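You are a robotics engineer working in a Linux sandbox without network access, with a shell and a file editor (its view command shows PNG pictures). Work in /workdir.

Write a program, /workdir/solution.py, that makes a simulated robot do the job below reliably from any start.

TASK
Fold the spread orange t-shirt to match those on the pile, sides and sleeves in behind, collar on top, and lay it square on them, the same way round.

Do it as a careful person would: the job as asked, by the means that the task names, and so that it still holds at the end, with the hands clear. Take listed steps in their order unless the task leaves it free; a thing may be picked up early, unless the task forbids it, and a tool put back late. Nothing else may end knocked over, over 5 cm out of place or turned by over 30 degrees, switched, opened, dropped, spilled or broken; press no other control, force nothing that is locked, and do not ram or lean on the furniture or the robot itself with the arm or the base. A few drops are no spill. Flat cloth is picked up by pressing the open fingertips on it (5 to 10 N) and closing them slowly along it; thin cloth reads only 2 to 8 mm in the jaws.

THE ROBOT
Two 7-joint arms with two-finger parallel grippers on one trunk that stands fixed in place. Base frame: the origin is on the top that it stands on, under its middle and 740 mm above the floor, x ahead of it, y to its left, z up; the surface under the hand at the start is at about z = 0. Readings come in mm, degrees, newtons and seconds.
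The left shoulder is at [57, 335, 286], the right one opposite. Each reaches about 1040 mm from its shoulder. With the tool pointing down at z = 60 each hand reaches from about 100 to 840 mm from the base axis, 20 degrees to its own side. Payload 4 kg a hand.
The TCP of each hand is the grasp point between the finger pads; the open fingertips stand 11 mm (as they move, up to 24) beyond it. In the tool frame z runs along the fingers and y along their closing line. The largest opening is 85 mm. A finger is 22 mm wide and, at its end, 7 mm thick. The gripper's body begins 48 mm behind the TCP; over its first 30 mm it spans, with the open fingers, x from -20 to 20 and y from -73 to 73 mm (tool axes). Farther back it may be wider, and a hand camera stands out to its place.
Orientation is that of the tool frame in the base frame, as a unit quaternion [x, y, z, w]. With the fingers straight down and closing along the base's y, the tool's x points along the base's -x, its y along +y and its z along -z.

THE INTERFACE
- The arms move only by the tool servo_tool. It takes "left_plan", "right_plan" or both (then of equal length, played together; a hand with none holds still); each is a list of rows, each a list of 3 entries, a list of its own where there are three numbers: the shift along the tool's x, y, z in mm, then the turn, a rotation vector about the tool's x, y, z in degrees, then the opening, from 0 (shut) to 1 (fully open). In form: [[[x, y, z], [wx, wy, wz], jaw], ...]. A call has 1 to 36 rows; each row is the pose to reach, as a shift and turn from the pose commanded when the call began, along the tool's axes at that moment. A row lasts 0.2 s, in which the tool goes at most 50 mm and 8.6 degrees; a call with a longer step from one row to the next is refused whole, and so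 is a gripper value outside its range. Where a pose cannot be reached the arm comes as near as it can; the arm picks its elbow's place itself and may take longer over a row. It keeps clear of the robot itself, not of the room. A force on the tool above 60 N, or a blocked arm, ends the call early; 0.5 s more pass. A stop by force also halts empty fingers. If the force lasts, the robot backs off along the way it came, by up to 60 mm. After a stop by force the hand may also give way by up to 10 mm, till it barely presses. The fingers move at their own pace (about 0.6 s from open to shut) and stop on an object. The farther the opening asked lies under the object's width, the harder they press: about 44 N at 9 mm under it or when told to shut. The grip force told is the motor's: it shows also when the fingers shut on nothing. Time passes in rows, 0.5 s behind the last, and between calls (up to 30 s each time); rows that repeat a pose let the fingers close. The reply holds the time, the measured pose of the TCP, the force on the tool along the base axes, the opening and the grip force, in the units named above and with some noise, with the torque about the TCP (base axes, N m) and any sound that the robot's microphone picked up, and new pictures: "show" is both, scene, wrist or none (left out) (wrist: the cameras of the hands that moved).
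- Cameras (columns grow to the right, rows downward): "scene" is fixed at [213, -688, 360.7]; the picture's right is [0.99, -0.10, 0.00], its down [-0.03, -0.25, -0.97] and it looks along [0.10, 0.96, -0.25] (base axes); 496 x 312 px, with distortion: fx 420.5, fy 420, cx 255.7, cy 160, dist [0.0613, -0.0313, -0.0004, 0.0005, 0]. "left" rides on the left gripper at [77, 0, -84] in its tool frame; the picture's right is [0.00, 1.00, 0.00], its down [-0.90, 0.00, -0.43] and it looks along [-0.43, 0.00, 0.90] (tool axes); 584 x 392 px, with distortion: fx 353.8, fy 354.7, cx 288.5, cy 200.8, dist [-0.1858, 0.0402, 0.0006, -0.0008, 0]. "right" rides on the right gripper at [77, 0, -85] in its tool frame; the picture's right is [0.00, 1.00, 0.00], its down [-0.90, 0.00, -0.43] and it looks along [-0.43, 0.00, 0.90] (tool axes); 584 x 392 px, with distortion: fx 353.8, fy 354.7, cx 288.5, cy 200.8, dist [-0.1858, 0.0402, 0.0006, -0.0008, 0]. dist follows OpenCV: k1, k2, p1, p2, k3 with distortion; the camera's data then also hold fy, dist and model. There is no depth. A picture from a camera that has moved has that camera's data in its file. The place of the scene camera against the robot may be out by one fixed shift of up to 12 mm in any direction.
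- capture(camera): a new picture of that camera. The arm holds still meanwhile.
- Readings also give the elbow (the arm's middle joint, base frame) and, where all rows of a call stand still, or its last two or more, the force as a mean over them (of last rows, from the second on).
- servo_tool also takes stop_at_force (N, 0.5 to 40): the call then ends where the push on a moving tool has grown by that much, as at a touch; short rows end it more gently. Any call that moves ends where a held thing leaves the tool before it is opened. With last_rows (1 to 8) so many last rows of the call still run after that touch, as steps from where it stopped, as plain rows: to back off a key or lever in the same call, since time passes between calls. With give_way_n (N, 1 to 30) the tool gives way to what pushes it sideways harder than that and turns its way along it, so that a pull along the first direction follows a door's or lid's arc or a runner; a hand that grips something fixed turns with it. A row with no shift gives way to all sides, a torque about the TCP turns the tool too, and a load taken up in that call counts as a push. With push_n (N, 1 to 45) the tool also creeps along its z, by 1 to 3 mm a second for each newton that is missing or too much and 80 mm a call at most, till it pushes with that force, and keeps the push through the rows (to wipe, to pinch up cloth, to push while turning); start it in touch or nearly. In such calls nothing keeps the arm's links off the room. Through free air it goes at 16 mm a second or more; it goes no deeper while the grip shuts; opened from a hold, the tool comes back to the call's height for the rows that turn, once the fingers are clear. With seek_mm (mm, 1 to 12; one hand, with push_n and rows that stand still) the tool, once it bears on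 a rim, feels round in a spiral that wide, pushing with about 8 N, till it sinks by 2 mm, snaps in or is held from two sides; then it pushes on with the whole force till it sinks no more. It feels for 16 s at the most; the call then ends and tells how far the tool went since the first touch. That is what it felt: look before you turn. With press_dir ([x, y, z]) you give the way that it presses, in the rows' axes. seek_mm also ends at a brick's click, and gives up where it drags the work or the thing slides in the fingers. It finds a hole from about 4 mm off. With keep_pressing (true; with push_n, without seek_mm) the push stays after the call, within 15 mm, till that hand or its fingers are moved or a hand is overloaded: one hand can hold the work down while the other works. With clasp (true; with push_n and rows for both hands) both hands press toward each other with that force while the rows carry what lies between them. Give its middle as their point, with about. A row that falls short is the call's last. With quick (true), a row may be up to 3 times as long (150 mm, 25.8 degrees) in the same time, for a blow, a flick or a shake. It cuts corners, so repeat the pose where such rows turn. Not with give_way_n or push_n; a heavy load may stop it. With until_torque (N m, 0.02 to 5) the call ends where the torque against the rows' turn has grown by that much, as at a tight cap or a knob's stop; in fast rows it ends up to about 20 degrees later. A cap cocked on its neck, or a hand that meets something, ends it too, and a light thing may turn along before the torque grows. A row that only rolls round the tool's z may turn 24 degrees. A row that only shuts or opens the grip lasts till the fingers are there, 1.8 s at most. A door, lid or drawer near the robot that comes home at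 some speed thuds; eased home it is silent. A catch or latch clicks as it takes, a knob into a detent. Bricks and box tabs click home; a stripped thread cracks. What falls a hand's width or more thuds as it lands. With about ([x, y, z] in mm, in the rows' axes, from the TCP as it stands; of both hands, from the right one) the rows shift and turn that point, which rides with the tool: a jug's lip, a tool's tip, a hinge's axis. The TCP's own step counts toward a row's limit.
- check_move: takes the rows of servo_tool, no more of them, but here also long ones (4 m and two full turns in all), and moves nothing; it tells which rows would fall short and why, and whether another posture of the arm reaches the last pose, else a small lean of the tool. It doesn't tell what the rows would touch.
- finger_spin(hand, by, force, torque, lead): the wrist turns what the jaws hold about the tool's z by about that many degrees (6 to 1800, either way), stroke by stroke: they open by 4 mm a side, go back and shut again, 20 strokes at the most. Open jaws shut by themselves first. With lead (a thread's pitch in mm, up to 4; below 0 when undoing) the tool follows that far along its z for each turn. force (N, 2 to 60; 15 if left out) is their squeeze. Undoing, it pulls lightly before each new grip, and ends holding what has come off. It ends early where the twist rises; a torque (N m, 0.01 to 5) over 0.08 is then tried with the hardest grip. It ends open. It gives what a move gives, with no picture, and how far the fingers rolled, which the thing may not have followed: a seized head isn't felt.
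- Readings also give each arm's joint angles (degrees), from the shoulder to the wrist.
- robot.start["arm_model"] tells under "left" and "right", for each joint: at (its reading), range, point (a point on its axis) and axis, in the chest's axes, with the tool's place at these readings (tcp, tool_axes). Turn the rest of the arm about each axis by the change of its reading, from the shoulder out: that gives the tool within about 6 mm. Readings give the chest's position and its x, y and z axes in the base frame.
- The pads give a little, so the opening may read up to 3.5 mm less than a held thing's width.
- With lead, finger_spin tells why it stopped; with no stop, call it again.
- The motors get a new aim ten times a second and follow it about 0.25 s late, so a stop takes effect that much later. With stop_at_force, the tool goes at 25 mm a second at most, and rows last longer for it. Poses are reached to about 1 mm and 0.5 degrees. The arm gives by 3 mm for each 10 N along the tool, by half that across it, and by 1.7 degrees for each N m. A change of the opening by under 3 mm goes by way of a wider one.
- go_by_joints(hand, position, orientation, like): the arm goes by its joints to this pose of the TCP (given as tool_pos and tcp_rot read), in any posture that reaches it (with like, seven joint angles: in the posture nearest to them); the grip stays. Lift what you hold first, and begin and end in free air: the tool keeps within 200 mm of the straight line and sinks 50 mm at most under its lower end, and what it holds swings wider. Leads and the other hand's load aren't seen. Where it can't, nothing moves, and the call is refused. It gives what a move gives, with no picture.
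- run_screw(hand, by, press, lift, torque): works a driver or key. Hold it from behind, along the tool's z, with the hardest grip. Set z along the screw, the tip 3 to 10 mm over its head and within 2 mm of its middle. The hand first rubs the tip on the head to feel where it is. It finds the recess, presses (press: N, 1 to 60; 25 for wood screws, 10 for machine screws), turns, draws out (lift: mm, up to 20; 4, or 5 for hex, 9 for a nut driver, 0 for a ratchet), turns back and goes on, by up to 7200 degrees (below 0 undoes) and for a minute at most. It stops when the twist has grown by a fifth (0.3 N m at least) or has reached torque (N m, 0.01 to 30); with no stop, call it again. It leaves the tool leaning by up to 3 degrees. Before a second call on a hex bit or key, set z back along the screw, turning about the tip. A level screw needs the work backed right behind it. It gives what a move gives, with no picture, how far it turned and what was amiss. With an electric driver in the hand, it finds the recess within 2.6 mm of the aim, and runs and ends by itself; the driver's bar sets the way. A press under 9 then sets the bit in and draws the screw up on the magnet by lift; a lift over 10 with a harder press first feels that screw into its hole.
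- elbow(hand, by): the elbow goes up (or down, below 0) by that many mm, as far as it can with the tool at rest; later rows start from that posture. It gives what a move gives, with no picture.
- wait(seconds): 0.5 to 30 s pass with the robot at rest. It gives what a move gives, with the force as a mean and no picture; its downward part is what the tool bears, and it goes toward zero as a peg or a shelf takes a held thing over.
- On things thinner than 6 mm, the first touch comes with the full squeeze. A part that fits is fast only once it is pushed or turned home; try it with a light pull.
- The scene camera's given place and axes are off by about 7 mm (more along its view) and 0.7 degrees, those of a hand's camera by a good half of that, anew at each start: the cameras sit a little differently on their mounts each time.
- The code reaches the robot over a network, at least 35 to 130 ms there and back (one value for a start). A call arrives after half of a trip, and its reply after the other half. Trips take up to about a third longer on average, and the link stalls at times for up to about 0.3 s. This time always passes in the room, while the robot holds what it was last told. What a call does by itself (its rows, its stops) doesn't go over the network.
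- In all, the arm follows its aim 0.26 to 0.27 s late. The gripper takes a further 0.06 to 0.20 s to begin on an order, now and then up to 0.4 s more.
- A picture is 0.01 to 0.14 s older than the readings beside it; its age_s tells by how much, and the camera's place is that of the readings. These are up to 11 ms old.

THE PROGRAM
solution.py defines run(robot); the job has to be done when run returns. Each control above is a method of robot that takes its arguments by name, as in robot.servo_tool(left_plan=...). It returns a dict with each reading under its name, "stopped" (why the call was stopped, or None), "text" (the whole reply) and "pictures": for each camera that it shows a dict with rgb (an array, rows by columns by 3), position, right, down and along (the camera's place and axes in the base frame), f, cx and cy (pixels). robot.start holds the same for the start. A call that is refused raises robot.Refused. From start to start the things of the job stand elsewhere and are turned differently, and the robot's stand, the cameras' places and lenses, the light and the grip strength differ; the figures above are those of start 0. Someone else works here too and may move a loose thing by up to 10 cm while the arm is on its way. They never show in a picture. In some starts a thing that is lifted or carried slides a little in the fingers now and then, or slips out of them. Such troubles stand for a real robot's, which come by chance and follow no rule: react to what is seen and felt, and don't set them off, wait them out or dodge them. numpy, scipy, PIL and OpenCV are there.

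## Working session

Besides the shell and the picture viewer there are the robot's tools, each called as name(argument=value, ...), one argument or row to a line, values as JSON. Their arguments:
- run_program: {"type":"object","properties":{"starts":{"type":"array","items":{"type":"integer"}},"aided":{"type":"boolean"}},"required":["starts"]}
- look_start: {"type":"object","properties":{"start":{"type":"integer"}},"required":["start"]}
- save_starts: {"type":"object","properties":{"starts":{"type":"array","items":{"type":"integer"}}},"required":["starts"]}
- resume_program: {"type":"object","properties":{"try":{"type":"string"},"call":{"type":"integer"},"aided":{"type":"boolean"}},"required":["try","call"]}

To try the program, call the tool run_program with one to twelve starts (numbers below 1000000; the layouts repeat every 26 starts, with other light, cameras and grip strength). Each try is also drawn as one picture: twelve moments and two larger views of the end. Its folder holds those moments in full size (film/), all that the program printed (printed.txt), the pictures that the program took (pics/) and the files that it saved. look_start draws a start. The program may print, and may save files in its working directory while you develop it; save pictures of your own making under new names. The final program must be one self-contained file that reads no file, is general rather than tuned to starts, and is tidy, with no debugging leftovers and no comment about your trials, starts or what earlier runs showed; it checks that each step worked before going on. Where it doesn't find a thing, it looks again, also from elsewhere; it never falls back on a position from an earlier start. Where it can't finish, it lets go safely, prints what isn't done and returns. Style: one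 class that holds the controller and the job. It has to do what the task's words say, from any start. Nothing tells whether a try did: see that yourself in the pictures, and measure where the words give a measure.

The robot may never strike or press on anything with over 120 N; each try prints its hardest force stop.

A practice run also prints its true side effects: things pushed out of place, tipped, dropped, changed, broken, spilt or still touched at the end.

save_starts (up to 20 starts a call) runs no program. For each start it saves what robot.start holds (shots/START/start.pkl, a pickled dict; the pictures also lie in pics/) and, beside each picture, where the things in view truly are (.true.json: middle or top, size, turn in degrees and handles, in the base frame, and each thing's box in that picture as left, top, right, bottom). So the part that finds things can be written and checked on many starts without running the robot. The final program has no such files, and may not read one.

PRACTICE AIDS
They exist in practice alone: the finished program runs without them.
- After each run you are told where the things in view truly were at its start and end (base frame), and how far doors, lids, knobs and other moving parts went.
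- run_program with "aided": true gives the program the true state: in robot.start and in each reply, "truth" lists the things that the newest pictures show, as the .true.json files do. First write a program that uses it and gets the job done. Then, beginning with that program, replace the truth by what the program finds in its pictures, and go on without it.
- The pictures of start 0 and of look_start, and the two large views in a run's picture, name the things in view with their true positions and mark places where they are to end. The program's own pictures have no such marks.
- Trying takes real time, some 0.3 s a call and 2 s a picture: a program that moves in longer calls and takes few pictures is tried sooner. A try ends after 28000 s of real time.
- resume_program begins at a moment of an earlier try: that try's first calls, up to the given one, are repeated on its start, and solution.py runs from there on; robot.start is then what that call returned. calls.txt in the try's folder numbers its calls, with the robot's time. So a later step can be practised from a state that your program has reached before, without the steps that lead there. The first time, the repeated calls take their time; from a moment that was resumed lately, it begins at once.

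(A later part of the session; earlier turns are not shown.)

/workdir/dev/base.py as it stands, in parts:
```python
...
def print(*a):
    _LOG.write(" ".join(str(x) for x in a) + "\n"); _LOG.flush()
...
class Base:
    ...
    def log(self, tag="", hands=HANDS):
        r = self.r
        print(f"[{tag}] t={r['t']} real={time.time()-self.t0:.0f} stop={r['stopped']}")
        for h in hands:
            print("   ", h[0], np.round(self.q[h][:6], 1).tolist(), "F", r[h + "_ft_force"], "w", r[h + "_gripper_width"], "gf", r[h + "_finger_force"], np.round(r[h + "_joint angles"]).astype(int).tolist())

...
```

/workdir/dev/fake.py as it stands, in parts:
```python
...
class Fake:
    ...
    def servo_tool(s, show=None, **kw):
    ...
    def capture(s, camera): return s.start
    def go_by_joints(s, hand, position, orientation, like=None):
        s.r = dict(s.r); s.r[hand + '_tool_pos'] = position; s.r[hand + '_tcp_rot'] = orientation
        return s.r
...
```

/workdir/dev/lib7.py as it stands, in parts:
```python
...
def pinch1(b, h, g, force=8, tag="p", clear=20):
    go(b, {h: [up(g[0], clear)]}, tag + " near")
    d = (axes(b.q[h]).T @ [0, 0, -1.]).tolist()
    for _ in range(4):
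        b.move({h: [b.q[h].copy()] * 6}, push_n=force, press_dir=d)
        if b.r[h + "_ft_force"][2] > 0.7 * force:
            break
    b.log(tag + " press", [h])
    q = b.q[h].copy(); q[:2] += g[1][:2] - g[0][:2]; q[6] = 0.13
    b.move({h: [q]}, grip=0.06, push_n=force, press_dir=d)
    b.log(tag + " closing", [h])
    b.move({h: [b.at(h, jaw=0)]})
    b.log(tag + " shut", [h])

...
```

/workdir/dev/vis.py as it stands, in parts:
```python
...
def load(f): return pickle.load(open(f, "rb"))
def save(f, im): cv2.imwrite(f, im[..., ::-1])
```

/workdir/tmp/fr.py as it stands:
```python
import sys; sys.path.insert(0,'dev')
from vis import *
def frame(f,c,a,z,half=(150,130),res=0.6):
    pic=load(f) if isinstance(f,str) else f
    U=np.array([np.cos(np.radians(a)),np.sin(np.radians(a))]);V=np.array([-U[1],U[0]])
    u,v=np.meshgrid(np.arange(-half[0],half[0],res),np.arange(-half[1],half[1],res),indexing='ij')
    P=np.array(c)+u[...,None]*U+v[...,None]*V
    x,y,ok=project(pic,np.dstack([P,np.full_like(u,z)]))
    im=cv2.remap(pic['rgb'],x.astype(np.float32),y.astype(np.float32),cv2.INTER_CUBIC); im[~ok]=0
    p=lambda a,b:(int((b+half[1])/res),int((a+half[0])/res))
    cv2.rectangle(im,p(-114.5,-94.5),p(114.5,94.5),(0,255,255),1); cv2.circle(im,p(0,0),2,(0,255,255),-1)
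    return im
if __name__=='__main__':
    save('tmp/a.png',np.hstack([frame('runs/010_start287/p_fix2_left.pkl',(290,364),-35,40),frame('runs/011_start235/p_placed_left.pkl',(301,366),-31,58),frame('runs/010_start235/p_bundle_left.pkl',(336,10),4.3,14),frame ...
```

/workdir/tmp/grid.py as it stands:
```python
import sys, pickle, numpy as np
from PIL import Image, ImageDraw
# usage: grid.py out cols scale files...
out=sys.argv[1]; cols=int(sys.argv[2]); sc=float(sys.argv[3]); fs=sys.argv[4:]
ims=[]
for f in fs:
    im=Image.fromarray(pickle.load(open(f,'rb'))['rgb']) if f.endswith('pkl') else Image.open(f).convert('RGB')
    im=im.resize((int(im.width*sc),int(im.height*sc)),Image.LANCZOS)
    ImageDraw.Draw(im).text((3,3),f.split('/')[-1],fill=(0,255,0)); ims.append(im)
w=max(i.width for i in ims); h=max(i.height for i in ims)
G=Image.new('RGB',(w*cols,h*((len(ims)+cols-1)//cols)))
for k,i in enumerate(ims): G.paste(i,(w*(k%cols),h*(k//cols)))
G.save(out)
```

```bash
cd /workdir; sed -n 1,184p dev/e6.py | head -120; cat shots/0/pics/000_left.true.json; cat shots/0/pics/000_left.json; ls shots shots/0 shots/0/pics
```

```text
from scipy import ndimage as ndi
KEYS = [-739.6, -135.4, 142.5, -266.1, 73.8, -132.2, 24.1, 124.0, -286.6, 212.8, 615.7, -151.7]

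def project(pic, P):
    d = np.asarray(P, float) - pic["position"]
    z = d @ pic["along"]
    zz = np.maximum(z, 1e-3)
    x, y = d @ pic["right"] / zz, d @ pic["down"] / zz
    k1, k2, p1, p2, k3 = pic.get("dist", np.zeros(5))
    r2 = x * x + y * y
    g = 1 + r2 * (k1 + r2 * (k2 + r2 * k3))
    u = pic["f"] * (x * g + 2 * p1 * x * y + p2 * (r2 + 2 * x * x)) + pic["cx"]
    v = pic.get("fy", pic["f"]) * (y * g + p1 * (r2 + 2 * y * y) + 2 * p2 * x * y) + pic["cy"]
    h, w = pic["rgb"].shape[:2]
    ok = (z > 20) & (r2 < 1.8) & (u >= 0) & (u <= w - 1) & (v >= 0) & (v <= h - 1)
    return u, v, ok

def orange(rgb):
    L = np.log(cv2.GaussianBlur(rgb, (0, 0), 0.8).astype(np.float32) + 2)
    a, c = L[..., 0] - L[..., 1], L[..., 1] - L[..., 2]
    grey = (np.abs(a) < 0.2) & (np.abs(c) < 0.25) & (L[..., 1] > 3.9)
    a -= np.median(a[grey]); c -= np.median(c[grey])
    return (a > 0.29) & (c > 0.5 * a) & (c < 2.2 * a)

def box_in(pic, centre, axis, z):
    g = np.arange(-320, 321, 1.)
    X, Y = np.meshgrid(g + centre[0], g + centre[1], indexing="ij")
    u, v, ok = project(pic, np.dstack([X, Y, np.full_like(X, z)]))
    m = (cv2.remap(orange(pic["rgb"]).astype(np.float32), u.astype(np.float32), v.astype(np.float32), cv2.INTER_LINEAR) > 0.5) & ok
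    m = ndi.binary_opening(ndi.binary_fill_holes(ndi.binary_closing(m, iterations=2)), iterations=3)
    lab, n = ndi.label(m)
    i = np.argmax(np.bincount(lab[260:380, 260:380].ravel(), minlength=n + 1)[1:]) + 1
    P = np.c_[X[lab == i], Y[lab == i]]
    a = cv2.minAreaRect(P.astype(np.float32))[2]
    a = axis + (a - axis + 45) % 90 - 45
    for _ in range(2):
        Q = P @ np.array([heading(a), heading(a + 90)]).T
        ext, slopes = [], []
        for k in (0, 1):
            lo, hi = np.percentile(Q[:, 1 - k], [12, 88])
            ts = np.arange(lo, hi, 6.)
            prof = np.array([[Q[np.abs(Q[:, 1 - k] - t) < 2, k].min(), Q[np.abs(Q[:, 1 - k] - t) < 2, k].max()] for t in ts])
            ext.append(np.median(prof, 0))
            slopes.append([np.polyfit(ts, prof[:, j], 1)[0] for j in (0, 1)])
        c = np.mean(ext[0]) * heading(a) + np.mean(ext[1]) * heading(a + 90)
        a += np.degrees(np.mean(slopes[1]))
    return c, a, np.ptp(ext[0]), np.ptp(ext[1])

def look(b, h, centre, axis, z, tag, dist=450):
    s = SIDE[h]
    yaw = s * 180 + (axis + 45) % 90 - 45
    b.move({h: [b.at(h, z=max(170, b.q[h][2]))]})
    go(b, {h: [view_pose(np.r_[centre, z], yaw, 82, dist)]}, tag, step=48)
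    b.move({h: [b.at(h)]}, show="both"); b.keep(tag)
    r = box_in(b.r["pictures"][h], centre, axis, z)
    print("BOX", tag, np.round(r[0]), np.round(r[1:], 1), [(t["centre"], t["corners"], t["top_z"]) for t in b.r.get("truth", []) if t["name"] == "orange t-shirt"][:1])
    return r

def shove(b, h, at, yaw, z, centre, to, by, force, jaw=1.):
    """press at `at`, carry the frame about centre to `to`, turned by `by`"""
    tip = np.r_[at, z]
    q = pose(tip + [0, 0, 11 if jaw > 0.9 else 20], yaw, (0, 0), jaw)
    go(b, {h: [up(q, 120), up(q, 14)]}, "shove above")
    for _ in range(4):
        b.move({h: [b.q[h].copy()] * 5}, push_n=force)
        if b.r[h + "_ft_force"][2] > 0.6 * force:
            break
    b.log("shove press", [h])
    q0 = b.q[h].copy()
    path = []
    n = int(max(abs(by) / 7.5, np.linalg.norm(to - centre) / 20, 3)) + 1
    for t in np.linspace(0, 1, n + 1)[1:]:
        M = np.array([heading(by * t), heading(by * t + 90)]).T
        q = q0.copy(); q[:2] = centre + t * (to - centre) + M @ (q0[:2] - centre); q[3] += by * t
        q[4:6] = easy_lean(h, q[:3] - [0, 0, 23], heading(q[3]))
        path.append(q)
    b.move({h: path + path[-1:]}, push_n=force)
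    b.log("shove end", [h])
    b.move({h: [b.at(h, dz=30), b.at(h, dz=130)]})

def end_fold(b, edge, U, jaw, half, travel, z_end, end_lean, drag=90.):
    """edge: middle of the far edge to pinch; U outward"""
    V = np.array([-U[1], U[0]]); a = ang(U)
    grips, helds = {}, {}
    for h, s in SIDE.items():
        grips[h], helds[h] = grip_at(h, edge + s * half * V, U, a + s * 90, jaw, 4, pitch=-s * V * 22)
    go(b, {h: [up(g[0], 160), up(g[0], 40)] for h, g in grips.items()}, "H above")
    pinch(b, grips, tag="H")
    paths = {}
    for h, s in SIDE.items():
        path = [tip_pose(np.r_[helds[h] + drag * t * U, 4 + 20 * t], a + s * 90, -s * V * 22, 0) for t in (0.33, 0.66, 1)]
        for t in np.linspace(0, 1, 15)[1:]:
            c = np.cos(np.pi * t)
            z = max(24 + (z_end - 24) * t, 0.93 * travel / 2 * (1 - abs(c) ** 1.4) ** (1 / 1.4))
            tip = np.r_[helds[h] + (drag - travel * (1 - c) / 2) * U, z]
            path.append(tip_pose(tip, a + s * 90, easy_lean(h, tip, want=-s * V * (22 - 4 * t) + t * end_lean * U), 0))
        paths[h] = path
    go(b, paths, "H end", step=40, show="both"); b.keep("Hend")
    b.log("H end")
    let_go(b)
    return edge + (drag - travel / 2 - 25) * U - 110 * U

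def drag_on(b, edge, D, end, H, jaw, tilt, pile_edge_s, rise_to=None, yaw=None):
    h = "left"
    yaw = ang(D) + 90 if yaw is None else yaw
    along = heading(yaw)
    pitch = easy_lean(h, np.r_[edge - 25 * D, 2], along)
    g, held = grip_at(h, edge, D, yaw, jaw, 4, 7, pitch=pitch)
    go(b, {h: [up(g[0], 140), up(g[0], 50)]}, "T above")
    pinch(b, {h: g}, tag="T", clear=20, force=8)
    goal = end + (held - edge)
    L = np.linalg.norm(goal - held)
    path = []
    for t, z in ((0, H * 0.5), (0.05, H), (0.2, H), (0.4, H), (0.6, H), (0.75, 0.7 * H + 0.3 * 54), (0.9, 0.25 * H + 0.75 * 54), (1, 54)):
        tip = np.r_[held + t * (goal - held), z]
        path.append(tip_pose(tip, yaw, easy_lean(h, tip, want=-D * (7 + (tilt - 7) * min(1, 0.5 + 10 * t))), 0))
    go(b, {h: path[:3]}, "T1", step=20, show="scene"); b.keep("T1")
    go(b, {h: path[3:5]}, "T2", step=20, show="scene"); b.keep("T2")
    go(b, {h: path[5:]}, "T3", step=20, show="both"); b.keep("T3")
{"time_s": 0.0, "things": [{"name": "orange t-shirt", "centre": [328.0, -25.0, 2.0], "corners": [[157.0, 193.0, 3.0], [276.0, -298.0, 3.0], [592.0, -132.0, 2.0], [514.0, 191.0, 2.0]], "top_z": 8.0, "box": [-28, -28, 221, 212]}, {"name": "folded orange t-shirt", "centre": [328.0, 427.0, 31.0], "size": [189.0, 229.0, 21.0], "yaw": 120.0, "tilt": 0, "foot_top_z": [21.0, 42.0], "box": [335, -29, 550, 116]}, {"name": "marker pack", "centre": [470.0, -375.0, 10.0], "size": [142.0, 50.0, 19.0], "yaw": -180.0, "tilt": 0, "foot_top_z": [0.0, 19.0]}, {"name": "folded orange t-shirt", "centre": [326.0, 438.0, 10.0], "size": [189.0, 229.0, 21.0], "yaw": 118.0, "tilt": 0, "foot_top_z": [-2.0, 22.0], "box": [385, 41, 530, 112]}, {"name": "mini eraser", "centre": [320.0, -375.0, 10.0], "size": [72.0, 42.0, 20.0], "yaw": 176.0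, "tilt": 0, "foot_top_z": [0.0, 20.0]}, {"name": "brown mailer right inner wall", "centre": [445.0, -471.0, 2.0], "handles": [[445.0, -447.0, 2.0]], "moves": "turns", "axis": [1.0, 0.0, 0.0], "pivot": [445.0, -502.0, 2.0], "now": 0.0, "shut_open": [90.0, 0.0]}, {"name": "brown mailer right wall top", "centre": [445.0, -505.0, 2.0], "moves": "turns", "axis": [1.0, 0.0, 0.0], "pivot": [445.0, -509.0, 2.0], "now": 0.0, "shut_open": [90.0, 0.0]}]}{"position": [391.6, 275.3, 399.8], "right": [0.0003, 1.0, 0.0018], "down": [0.9028, -0.0011, 0.4301], "along": [0.4301, 0.0015, -0.9028], "f": 353.8, "cx": 288.5, "cy": 200.8, "fy": 354.7, "dist": [-0.1858, 0.0402, 0.0006, -0.0008, 0], "model": "radial", "age_s": 0.03}shots:
0
1
10
105
11
12
131
157
183
2
209
235
261
27
287
3
4
5
53
6
7
79
8
9

shots/0:
pics
start.pkl

shots/0/pics:
000_left.json
000_left.png
000_left.true.json
000_right.json
000_right.png
000_right.true.json
000_scene.json
000_scene.png
000_scene.true.json
```

View /workdir/runs/011_start235/film.png

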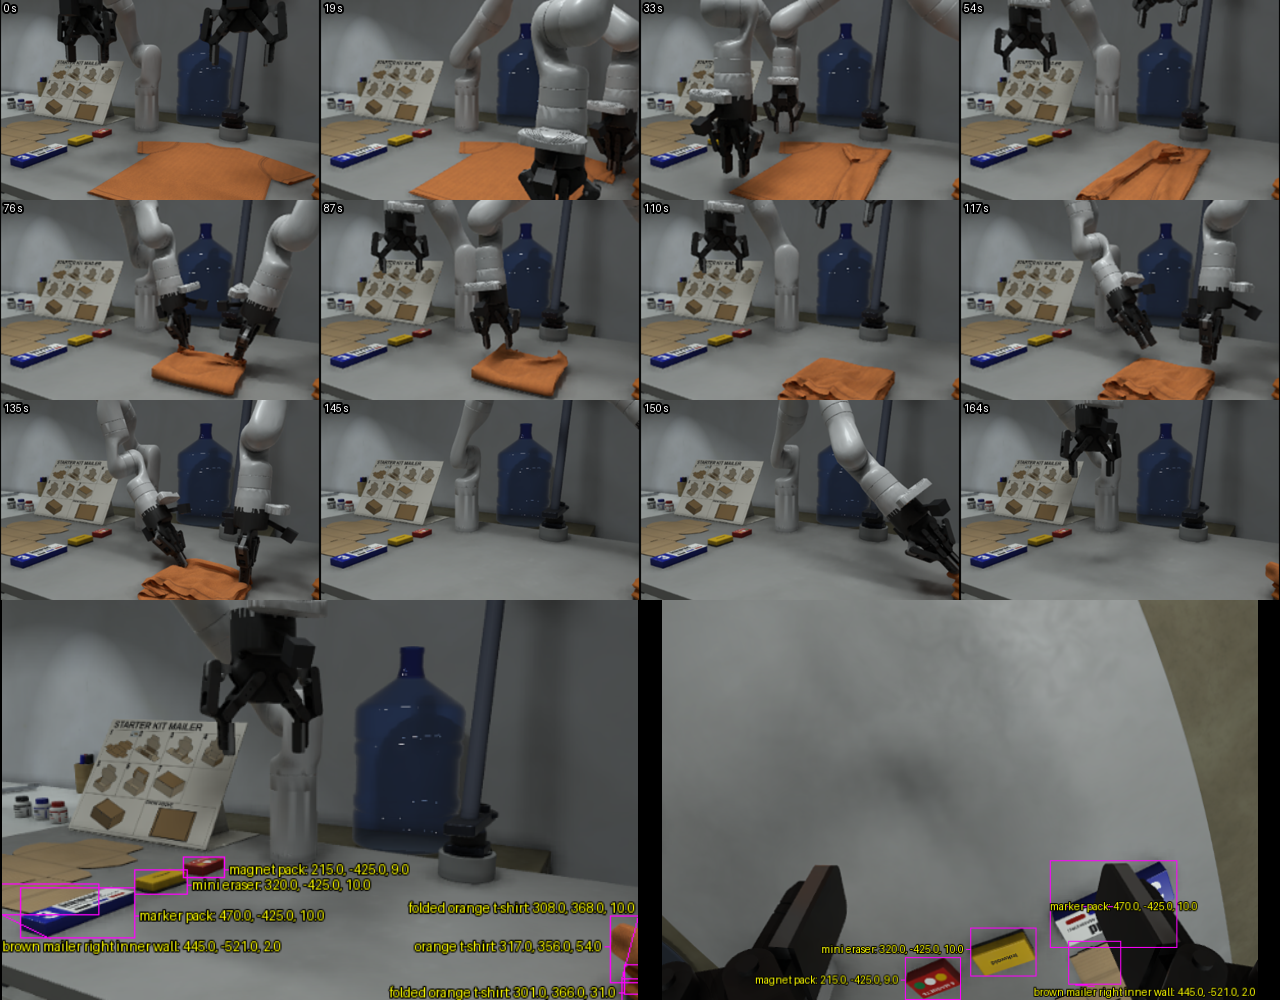

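```bash
cd /workdir; ls runs/009_start1 runs/010_start1 runs/007_start3; python3 tmp/grid.py tmp/a.png 4 0.7 runs/009_start1/p_top{0,1,2,3}_left.pkl runs/009_start1/p_top{0,1,2,3}_right.pkl runs/011_start235/p_{turned,over,placed}_left.pkl runs/011_start235/p_over_right.pkl; python3 -c "
import pickle
s=pickle.load(open('shots/3/start.pkl','rb'))
print(s.keys()); print(s['arm_model']); print(s['text'])"
```

```text
runs/007_start3:
calls.txt
film
film.png
p_Lend_left.pkl
p_Lend_right.pkl
p_Rend_left.pkl
p_Rend_right.pkl
p_top1_right.pkl
p_top2_right.pkl
pics
printed.txt
solution.py

runs/009_start1:
calls.txt
film
film.png
log.txt
p_Hmid_scene.pkl
p_spin0_scene.pkl
p_spin1_scene.pkl
p_top0_left.pkl
p_top0_right.pkl
p_top1_left.pkl
p_top1_right.pkl
p_top1_scene.pkl
p_top2_left.pkl
p_top2_right.pkl
p_top2_scene.pkl
p_top3_left.pkl
p_top3_right.pkl
p_top3_scene.pkl
p_top4_left.pkl
p_top4_right.pkl
p_top4_scene.pkl
pics
printed.txt
solution.py

runs/010_start1:
calls.txt
film
film.png
log.txt
p_Hend_left.pkl
p_Hend_right.pkl
p_Hend_scene.pkl
p_T1_scene.pkl
p_T2_scene.pkl
p_T3_left.pkl
p_T3_scene.pkl
p_bundle_left.pkl
p_bundle_scene.pkl
p_fix1_left.pkl
p_fix1_scene.pkl
p_fix2_left.pkl
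p_fix2_scene.pkl
p_placed_left.pkl
p_placed_scene.pkl
p_staged_left.pkl
p_staged_scene.pkl
p_strip_left.pkl
p_strip_scene.pkl
p_turned2_left.pkl
p_turned2_scene.pkl
p_turned_left.pkl
p_turned_scene.pkl
pics
printed.txt
solution.py
dict_keys(['stopped', 'text', 't', 'left_tool_pos', 'left_tcp_rot', 'left_ft_force', 'left_wrist_torque', 'left_gripper_width', 'left_finger_force', 'left_joint angles', 'left_elbow', 'right_tool_pos', 'right_tcp_rot', 'right_ft_force', 'right_wrist_torque', 'right_gripper_width', 'right_finger_force', 'right_joint angles', 'right_elbow', 'chest position', 'chest axes', 'pictures', 'arm_model'])
{'left': {'at': [13.42, 24.54, -27.32, 83.68, 11.41, 74.54, 138.3], 'range': [[-175.0, 175.0], [-126.0, 126.0], [-175.0, 175.0], [2.0, 145.0], [-175.0, 175.0], [-117.0, 117.0], [-175.0, 175.0]], 'point': [[60.0, 330.0, -128.3], [61.2, 335.2, 0.0], [147.7, 321.2, 191.4], [228.8, 296.0, 384.0], [375.0, 157.5, 329.7], [451.1, 89.5, 301.4], [451.0, 89.4, 134.0]], 'axis': [[0.0, 0.0, -1.0], [0.2321, 0.9727, 0.0], [0.404, -0.0964, 0.9097], [0.6123, 0.7673, -0.1906], [0.72, -0.6408, -0.2665], [0.6648, 0.747, 0.0001], [0.0001, 0.0, -1.0]], 'slides': [False, False, False, False, False, False, False], 'tcp': [451.0, 89.4, -8.1], 'tool_axes': [[-1.0, -0.0005, -0.0001], [-0.0005, 1.0, 0.0], [0.0001, 0.0, -1.0]]}, 'right': {'at': [14.38, 38.15, 51.63, 76.71, -29.57, 78.9, -143.32], 'range': [[-175.0, 175.0], [-126.0, 126.0], [-175.0, 175.0], [2.0, 145.0], [-175.0, 175.0], [-117.0, 117.0], [-175.0, 175.0]], 'point': [[60.0, -330.0, -128.3], [61.3, -335.2, 0.0], [188.8, -309.1, 165.5], [317.5, -272.0, 327.8], [484.4, -389.3, 284.7], [567.9, -451.3, 264.3], [568.0, -451.1, 96.8]], 'axis': [[0.0, 0.0, 1.0], [-0.2483, 0.9687, 0.0], [-0.5984, -0.1534, -0.7864], [0.4431, 0.7544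, -0.4843], [-0.7872, 0.5859, 0.1924], [0.597, 0.8022, -0.0001], [0.0, 0.0001, 1.0]], 'slides': [False, False, False, False, False, False, False], 'tcp': [568.0, -451.1, -45.2], 'tool_axes': [[-1.0, -0.0004, 0.0], [-0.0004, 1.0, -0.0001], [0.0, -0.0001, -1.0]]}}
t: 0.0
left_tool_pos: [451.0, 89.5, 277.9]
left_tcp_rot: [0.0, 1.0, 0.0, 0.0]
left_ft_force: [-0.3, 0.2, 0.0]
left_wrist_torque: [0.04, 0.0, -0.03]
left_gripper_width: 85.1
left_finger_force: 0.1
left_joint angles: [13.4, 24.5, -27.3, 83.7, 11.4, 74.5, 138.3]
left_elbow: [230.8, 298.2, 669.9]
right_tool_pos: [568.3, -450.8, 240.6]
right_tcp_rot: [0.0, 1.0, 0.0, 0.0]
right_ft_force: [-0.5, -0.2, 0.4]
right_wrist_torque: [0.02, 0.0, 0.03]
right_gripper_width: 85.2
right_finger_force: 0.1
right_joint angles: [14.4, 38.1, 51.6, 76.7, -29.6, 78.9, -143.3]
right_elbow: [316.9, -270.7, 611.9]
chest position: [-0.1, -0.2, 285.6]
chest axes: [[1.0, 0.0004, 0.0], [-0.0004, 1.0, 0.0], [0.0, 0.0, 1.0]]
```

View /workdir/tmp/a.png

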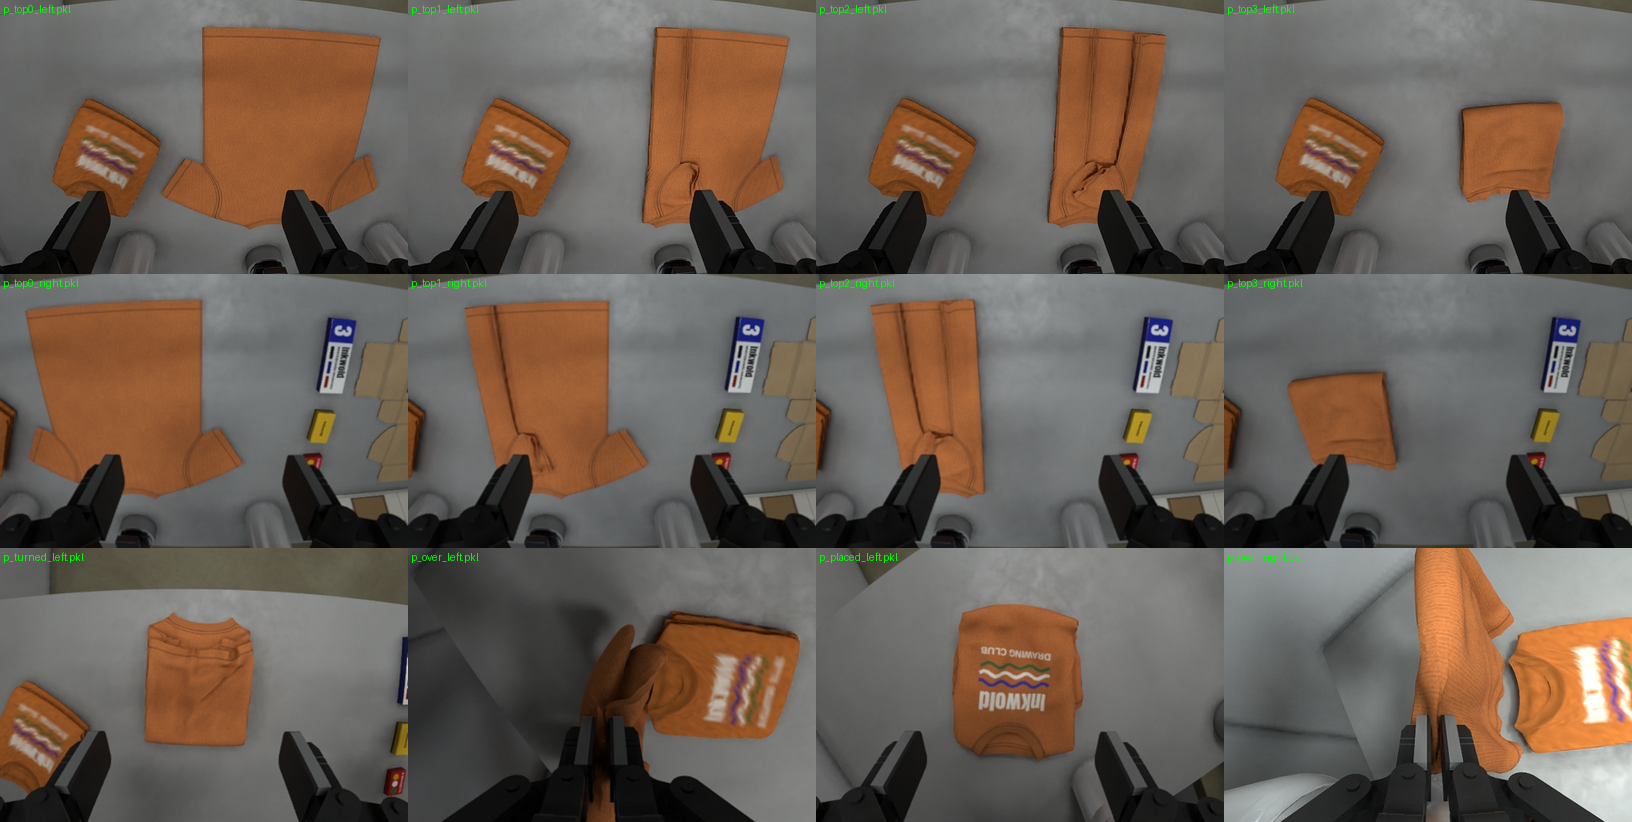

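```bash
cd /workdir; cat > /tmp/t.py <<'E'
import sys; sys.path.insert(0,'tmp'); sys.path.insert(0,'dev')
from fr import *
import json,glob
save('tmp/a.png',np.hstack([frame('runs/009_start1/p_top0_left.pkl',(301,366),-31,42,res=0.75),frame('runs/011_start235/p_over_left.pkl',(301,366),-31,42,res=0.75),frame('runs/011_start235/p_placed_left.pkl',(301,366),-31,66,res=0.75),frame('runs/011_start235/p_turned_left.pkl',(437,36),176.7,14,res=0.75)]))
for n in sorted(int(d.split('/')[-1]) for d in glob.glob('shots/*')):
    T=[t for c in ('scene','left','right') for t in json.load(open(f'shots/{n}/pics/000_{c}.true.json'))['things']]
    s=[t for t in T if t['name']=='orange t-shirt'][:1]; p=sorted({tuple(t['foot_top_z']) for t in T if t['name'].startswith('folded')})
    st=load(f'shots/{n}/start.pkl')
    print(n,[t['centre'][2] for t in s],p,st['chest position'],[round(st['pictures'][h]['f']) for h in ('left','right')],st['pictures']['left']['rgb'].shape)
E
python3 /tmp/t.py; tail -22 runs/007_start3/solution.py
```

```text
0 [2.0] [(-2.0, 22.0), (21.0, 42.0)] [-0.0, -0.0, 285.9] [354, 354] (392, 584, 3)
1 [2.0] [(-2.0, 22.0), (21.0, 42.0)] [-0.1, 0.1, 285.8] [354, 354] (392, 584, 3)
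2 [2.0] [(-2.0, 22.0), (21.0, 42.0)] [-0.1, 0.0, 285.8] [354, 354] (392, 584, 3)
3 [2.0] [(-2.0, 22.0), (21.0, 42.0)] [-0.1, -0.2, 285.6] [354, 354] (392, 584, 3)
4 [2.0] [(-2.0, 22.0), (21.0, 42.0)] [0.1, 0.2, 286.0] [354, 354] (392, 584, 3)
5 [2.0] [(-2.0, 22.0), (21.0, 42.0)] [-0.2, -0.1, 285.8] [354, 354] (392, 584, 3)
6 [2.0] [(-2.0, 22.0), (21.0, 42.0)] [-0.2, 0.1, 285.7] [354, 354] (392, 584, 3)
7 [2.0] [(-2.0, 22.0), (21.0, 42.0)] [-0.2, -0.0, 285.7] [354, 354] (392, 584, 3)
8 [2.0] [(-2.0, 22.0), (21.0, 42.0)] [-0.1, -0.1, 285.8] [354, 354] (392, 584, 3)
9 [2.0] [(-2.0, 22.0), (21.0, 42.0)] [-0.1, 0.0, 285.7] [354, 354] (392, 584, 3)
10 [2.0] [(-2.0, 22.0), (21.0, 42.0)] [0.1, -0.1, 285.8] [354, 354] (392, 584, 3)
11 [2.0] [(-2.0, 22.0), (21.0, 42.0)] [-0.0, 0.1, 285.9] [354, 354] (392, 584, 3)
12 [2.0] [(-2.0, 22.0), (21.0, 42.0)] [0.1, -0.0, 285.8] [354, 354] (392, 584, 3)
27 [2.0] [(-2.0, 22.0), (21.0, 42.0)] [0.1, 0.1, 285.8] [354, 354] (392, 584, 3)
53 [2.0] [(-2.0, 22.0), (21.0, 42.0)] [0.1, 0.1, 285.9] [354, 354] (392, 584, 3)
79 [2.0] [(-2.0, 22.0), (21.0, 42.0)] [0.2, -0.1, 285.8] [354, 354] (392, 584, 3)
105 [2.0] [(-2.0, 22.0), (21.0, 42.0)] [0.1, 0.0, 285.8] [354, 354] (392, 584, 3)
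131 [2.0] [(-2.0, 22.0), (21.0, 42.0)] [0.1, -0.0, 285.8] [354, 354] (392, 584, 3)
157 [2.0] [(-2.0, 22.0), (21.0, 42.0)] [-0.1, 0.0, 285.7] [354, 354] (392, 584, 3)
183 [2.0] [(-2.0, 22.0), (21.0, 42.0)] [0.1, -0.0, 285.7] [354, 354] (392, 584, 3)
209 [2.0] [(-2.0, 22.0), (21.0, 42.0)] [-0.1, 0.0, 285.9] [354, 354] (392, 584, 3)
235 [2.0] [(-2.0, 22.0), (21.0, 42.0)] [-0.2, 0.1, 285.8] [354, 354] (392, 584, 3)
261 [2.0] [(-2.0, 22.0), (21.0, 42.0)] [-0.1, -0.1, 285.9] [354, 354] (392, 584, 3)
287 [2.0] [(-2.0, 22.0), (21.0, 42.0)] [-0.0, 0.1, 285.7] [354, 354] (392, 584, 3)
        paths[h] = path
        e = path[-1].copy(); e[6] = 0.2
        e2 = e.copy(); e2[:3] -= 30 * axes(e)[:, 2]
        after[h] = [e, e2, up(e2, 60)]
    go(b, {h: [up(g[0], 220), up(g[0], 40)] for h, g in grips.items()}, tag + " above")
    pinch(b, grips, tag=tag)
    go(b, paths, tag + " end", step=30, show="wrist" if pics else None)
    b.keep(tag + "end"); b.log(tag + " end")
    b.move(after, step=25, grip=0.1)

def run(robot):
    b = Base(robot)
    k = layout(robot)
    true_frame(robot)
    home(b)
    kw = dict(jaw=(0.4, 0.28)[k % 2], cuff_at=(16, 16, 45)[k % 3], end_lean=(0, 35)[k // 6])
    print(k, kw)
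    side_fold(b, 1, tag="L", pics=True, **kw)
    overview(b, "top1")
    side_fold(b, -1, tag="R", z_end=18, pics=True, **kw)
    overview(b, "top2")
    print("real", time.time() - b.t0)
```

View /workdir/tmp/a.png

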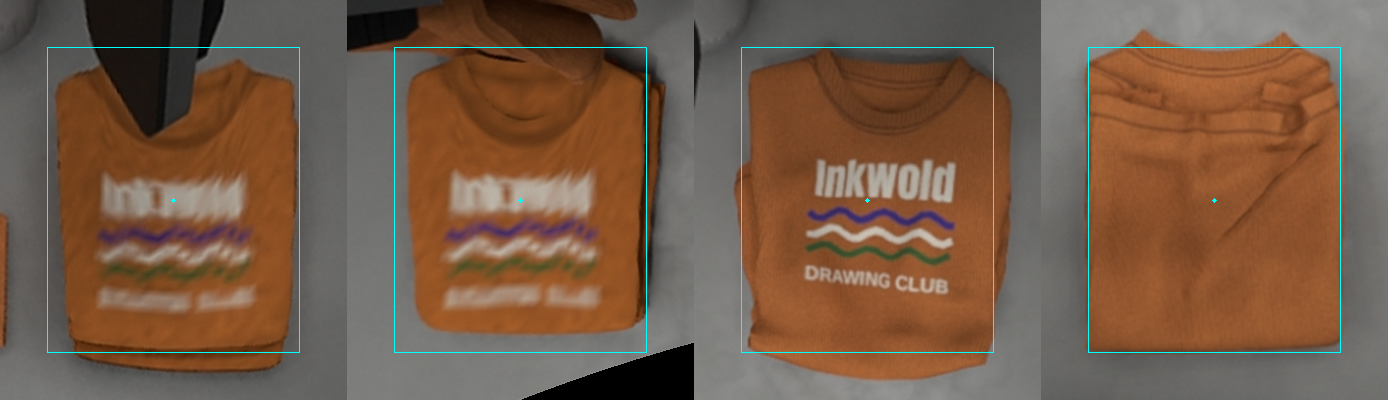

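```bash
cd /workdir; grep -rhi "stop" runs/*/printed.txt runs/*/log.txt | grep -v "stop=None" | cut -c1-220 | sort | uniq -c | sort -rn | head; cat > dev/core.py <<'E'
"""Folds a t-shirt that lies spread on its face and lays it, face up, on a pile of folded ones.

Both sides are folded in with their sleeves and the hem is folded up to the collar. The packet is
then slid half round, lifted by its folded end, so that it hangs, and laid down on its other face.

Lengths are in mm and angles in degrees.
A pose is (x, y, z, yaw, roll, pitch, jaw). At yaw the hand's camera looks along heading(yaw); roll
points the fingers along their closing line and pitch points them toward the camera's side.
A lie says how a shirt lies: (x, y, yaw, left, right, end), that is the point between its collar
tips, the direction from there to the hem, and how far from that point its three folds run.
"""
from types import SimpleNamespace

import cv2
import numpy as np
from scipy import ndimage
from scipy.optimize import least_squares
from scipy.spatial.transform import Rotation

Z, YAW, ROLL, PITCH, JAW = 2, 3, 4, 5, 6
TURN, LEFT, RIGHT, END = 2, 3, 4, 5

# The robot.
SIDE = {"left": 1, "right": -1}
HAND = {1: "left", -1: "right"}
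SHOULDER = {hand: np.array([60.0, 330.0 * side, 286.0]) for hand, side in SIDE.items()}
DOWN = np.diag([-1.0, 1.0, -1.0])
OPENING = 85.0
FINGERTIP = 23.5
CAMERA = np.array([77.0, 0.0, -85.0])
SIGHT = np.array([-0.431, 0.0, 0.902])
WRIST = np.array([0.0, 0.0, -310.0])
WRIST_REACH = (285.0, 710.0)
READY_JOINTS = [-20, 22, -40, 88, 15, 78, 125]
# Points of the hand, and how far each keeps from the upright axis through a shoulder.
CLEARANCES = (((0, 0, -20), 105), ((0, 0, -80), 125), (CAMERA, 105), ((0, 0, -160), 135),
              ((0, 0, -240), 135))
LEANS = np.mgrid[-80:81:2, -70:71:2].reshape(2, -1).T.astype(float)
LEAN_AXES = Rotation.from_euler("XY", LEANS, degrees=True).as_matrix() @ DOWN

# The shirt: half of its outline from the neck to the hem, along and across it.
OUTLINE = np.array([(14, 0), (12, 26), (6, 44), (0, 54), (40, 137), (104, 254), (198, 202),
                    (182, 166), (449, 166)], float)
SLEEVE_TIP, CUFF_CORNER, HEM_CORNER = OUTLINE[5], OUTLINE[6], OUTLINE[8]
SPREAD = (300.0, 300.0, 500.0)
FOLDED = (90.0, 90.0, 228.0)
ON_PILE = (90.0, 90.0, 212.0)
PRINT_AT = 137.0
PRINT_HALF = (66.0, 66.0)
PACKET_TOP = 18.0
PILE_TOP = 42.0
GRIP_SPAN = 70.0

# The map of the table that pictures are laid onto.
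CELL = 2.0
GRID = np.moveaxis(np.mgrid[0:760:CELL, -760:760:CELL], 0, -1)


def heading(angle):
    return np.array([np.cos(np.radians(angle)), np.sin(np.radians(angle))])


def bearing(vector):
    return np.degrees(np.arctan2(vector[1], vector[0]))


def wrapped(angle, around=0.0, period=360.0):
    return around + (angle - around + period / 2) % period - period / 2


def plane_axes(angle):
    return np.array([heading(angle), heading(angle + 90)])


def tool_axes(pose):
    return Rotation.from_euler("ZXY", pose[YAW:JAW], degrees=True).as_matrix() @ DOWN


def shifted(pose, by=(0, 0, 0), jaw=None):
    return np.r_[pose[:3] + by, pose[YAW:JAW], pose[JAW] if jaw is None else jaw]


def point_on(lie, along, across=0.0):
    return lie[:2] + np.array([along, across]) @ plane_axes(lie[TURN])


def middle_of(lie):
    return point_on(lie, min(lie[END], HEM_CORNER[0]) / 2)


def lie_at(point, along, yaw, folds):
    """The lie whose middle line passes through point, that far from the collar."""
    return np.r_[point - along * heading(yaw), yaw, folds]


def arch(x, power):
    """Falls from 1 at x = 0 to 0 at |x| = 1; under a circle, it leaves held cloth slack."""
    return (1 - min(abs(x), 1.0) ** power) ** (1 / power)


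class ShirtFolder:
    def __init__(self, robot):
        self.robot = robot
        self.reply = None
        self.pose = {hand: np.array([0, 0, 0, 130 * side, 0, 0, 1.0]) for hand, side in SIDE.items()}
        self.read(robot.start)
        self.holding = set()
        self.rim_distance = self.outline_distances()
        self.shirt = None
        self.pile = None
        self.pile_print = None
        self.pile_side = 1

    # ---------------------------------------------------------------- moving

    def read(self, reply):
        self.reply = reply
        for hand, pose in self.pose.items():
            axes = Rotation.from_quat(reply[hand + "_tcp_rot"]).as_matrix()
            yaw, roll, pitch = Rotation.from_matrix(axes @ DOWN).as_euler("ZXY", degrees=True)
            self.pose[hand] = np.r_[reply[hand + "_tool_pos"], wrapped(yaw, pose[YAW]), roll, pitch,
                                    pose[JAW]]

    def gripping(self):
        return {hand for hand in self.holding if self.reply[hand + "_gripper_width"] > 1.0}

    def rows_through(self, paths, step, jaw_step):
        """Cuts the hands' paths, in step with each other, into rows that the arms accept."""
        hands = list(paths)
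        rows = [np.array([self.pose[hand] for hand in hands])]
        for goal in np.stack([paths[hand] for hand in hands], axis=1):
            change = np.abs(goal - rows[-1])
            turn = np.hypot(change[:, YAW] + change[:, PITCH] / 2, change[:, ROLL:JAW].sum(axis=1))
            count = max(np.linalg.norm(change[:, :3], axis=1).max() / step, turn.max() / 8,
                        change[:, JAW].max() / jaw_step, 1)
            rows += list(np.linspace(rows[-1], goal, int(np.ceil(count - 1e-6)) + 1)[1:])
        return dict(zip(hands, np.stack(rows[1:], axis=1)))

    def play(self, paths, step=45.0, jaw_step=1.0, **options):
        """Sends the paths to the arms until a call is stopped; gives the rows it cut them into."""
        rows = self.rows_through(paths, step, jaw_step)
        origin = dict(self.pose)
        total = len(next(iter(rows.values())))
        for first in range(0, total, 20):
            plans = {}
            for hand in rows:
                axes = tool_axes(origin[hand]).T
                part = rows[hand][first:first + 20]
                plans[hand + "_plan"] = [
                    [(axes @ (pose[:3] - origin[hand][:3])).tolist(),
                     Rotation.from_matrix(axes @ tool_axes(pose)).as_rotvec(degrees=True).tolist(),
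                     float(np.clip(pose[JAW], 0, 1))] for pose in part]
                origin[hand] = self.pose[hand] = part[-1]
            self.read(self.robot.servo_tool(**plans, **options))
            if self.reply["stopped"] or self.gaps(rows)[:first + 20][-1] > 40:
                break
        return rows

    def gaps(self, rows):
        """How far the hands are from each row, with a degree counting as 2 mm."""
        return np.max([np.linalg.norm((rows[hand] - self.pose[hand]) * [1, 1, 1, 2, 2, 2, 0], axis=1)
                       for hand in rows], axis=0)

    def move(self, paths, step=45.0, jaw_step=1.0):
        """Takes the hands along their paths. Gives what is left of them if the cloth slips."""
        paths = {hand: list(path) + [path[-1]] for hand, path in paths.items()}
        for _ in range(3):
            rows = self.play(paths, step, jaw_step)
            gaps = self.gaps(rows)
            paths = {hand: rows[hand][min(np.argmin(gaps) + 1, len(gaps) - 2):] for hand in rows}
            if self.gripping() != self.holding:
                self.holding = self.gripping()
                return paths
            if gaps[-1] < 8:
                return None
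            if self.reply["stopped"]:
                raise RuntimeError(f"the arms were stopped ({self.reply['stopped']})")
        if gaps[-1] > 30:
            raise RuntimeError("the arms cannot reach where they are needed")
        return None

    def move_on(self, paths, step):
        """Takes the hands to the ends of their paths, even if one of them loses the cloth."""
        while paths:
            paths = self.move(paths, step)

    def travel(self, goals):
        """Moves empty hands to their goals, clear above the cloth."""
        paths = {}
        for hand, goal in goals.items():
            here = self.pose[hand]
            paths[hand] = [shifted(here, (0, 0, max(0, 150 - here[Z]))), goal]
        if all(self.pose[hand][Z] > 140 for hand in goals):
            paths = {hand: path[1:] for hand, path in paths.items()}
        self.move(paths)

    def reaching(self, hand, tip, yaw, lean=(0, 0), jaw=0.0, roll_weight=1.0):
        """The pose with the fingertips at tip, as near to the wanted lean as the arm has room for.

        lean is the level direction that the fingers point in, as long as their angle from plumb.
        """
        turn = Rotation.from_euler("z", yaw, degrees=True).as_matrix()
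        axes = turn @ LEAN_AXES
        centres = tip - FINGERTIP * axes[:, :, 2]
        forward, sideways = plane_axes(yaw) @ np.asarray(lean, float)
        cost = np.hypot(roll_weight * (LEANS[:, 0] - sideways), LEANS[:, 1] + forward)

        def from_column(point, owner):
            return np.linalg.norm((centres + axes @ np.asarray(point) - SHOULDER[owner])[:, :2], axis=1)

        reach = np.linalg.norm(centres + axes @ WRIST - SHOULDER[hand], axis=1)
        cost += np.abs(reach - np.clip(reach, *WRIST_REACH))
        cost += np.maximum(0, 210 - from_column(WRIST, HAND[-SIDE[hand]]))
        for point, gap in CLEARANCES:
            cost += sum(np.maximum(0, gap - from_column(point, owner)) for owner in SIDE)
        best = np.argmin(cost)
        lowest_edge = (0, 0, 11 * abs(axes[best, 2, 0]))
        return np.r_[centres[best] + lowest_edge, yaw, LEANS[best], jaw]

    def resting(self, hand):
        side = SIDE[hand]
        return np.array([430, 340 * side, 330, 130 * side, 0, 0, 1.0])

    def unwind(self):
        """Puts each wrist at the end of its range from which it can turn the camera outward."""
        for hand, side in SIDE.items():
            if self.reply[hand + "_joint angles"][6] < 0:
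                pose = np.array([450, 300 * side, 300, 30 * side, 0, 0, 1.0])
                self.read(self.robot.go_by_joints(
                    hand=hand, position=pose[:3].tolist(), like=READY_JOINTS,
                    orientation=Rotation.from_matrix(tool_axes(pose)).as_quat().tolist()))

    # ---------------------------------------------------------------- handling cloth

    def pushing(self, hand, force):
        return {"push_n": force, "press_dir": (-tool_axes(self.pose[hand])[2]).tolist()}

    def press(self, hand, force):
        """Lowers the hand until it bears on what is under it."""
        for _ in range(4):
            self.play({hand: [self.pose[hand]] * 6}, **self.pushing(hand, force))
            if self.reply[hand + "_ft_force"][2] > 0.6 * force:
                return True
        return False

    def edge_grip(self, hand, edge, outward, yaw, opening, lean=(0, 0), floor=0.0, thick=4.0):
        """Plans a pinch with one finger just off the edge and the other one on the cloth."""
        tip = edge - (opening / 2 - 4) * outward
        pose = self.reaching(hand, np.r_[tip, floor + thick], yaw, lean, opening / OPENING, 50.0)
        draw = -(opening / 2 - 5.5) * outward
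        return SimpleNamespace(pose=pose, draw=draw, held=tip + draw, outward=outward, yaw=yaw,
                               lean=np.array([-pose[PITCH], pose[ROLL]]) @ plane_axes(yaw))

    def pinch(self, hand, grip):
        """Presses on the cloth and shuts the fingers so that the inner one stays where it is."""
        for force, deeper in ((7.5, 0.0), (9.5, 6.0)):
            pose = shifted(grip.pose, np.r_[-deeper * grip.outward, 6])
            self.move({hand: [pose]})
            if self.press(hand, force):
                self.play({hand: [shifted(self.pose[hand], np.r_[grip.draw, 0], jaw=0.13)]},
                          jaw_step=0.06, **self.pushing(hand, force))
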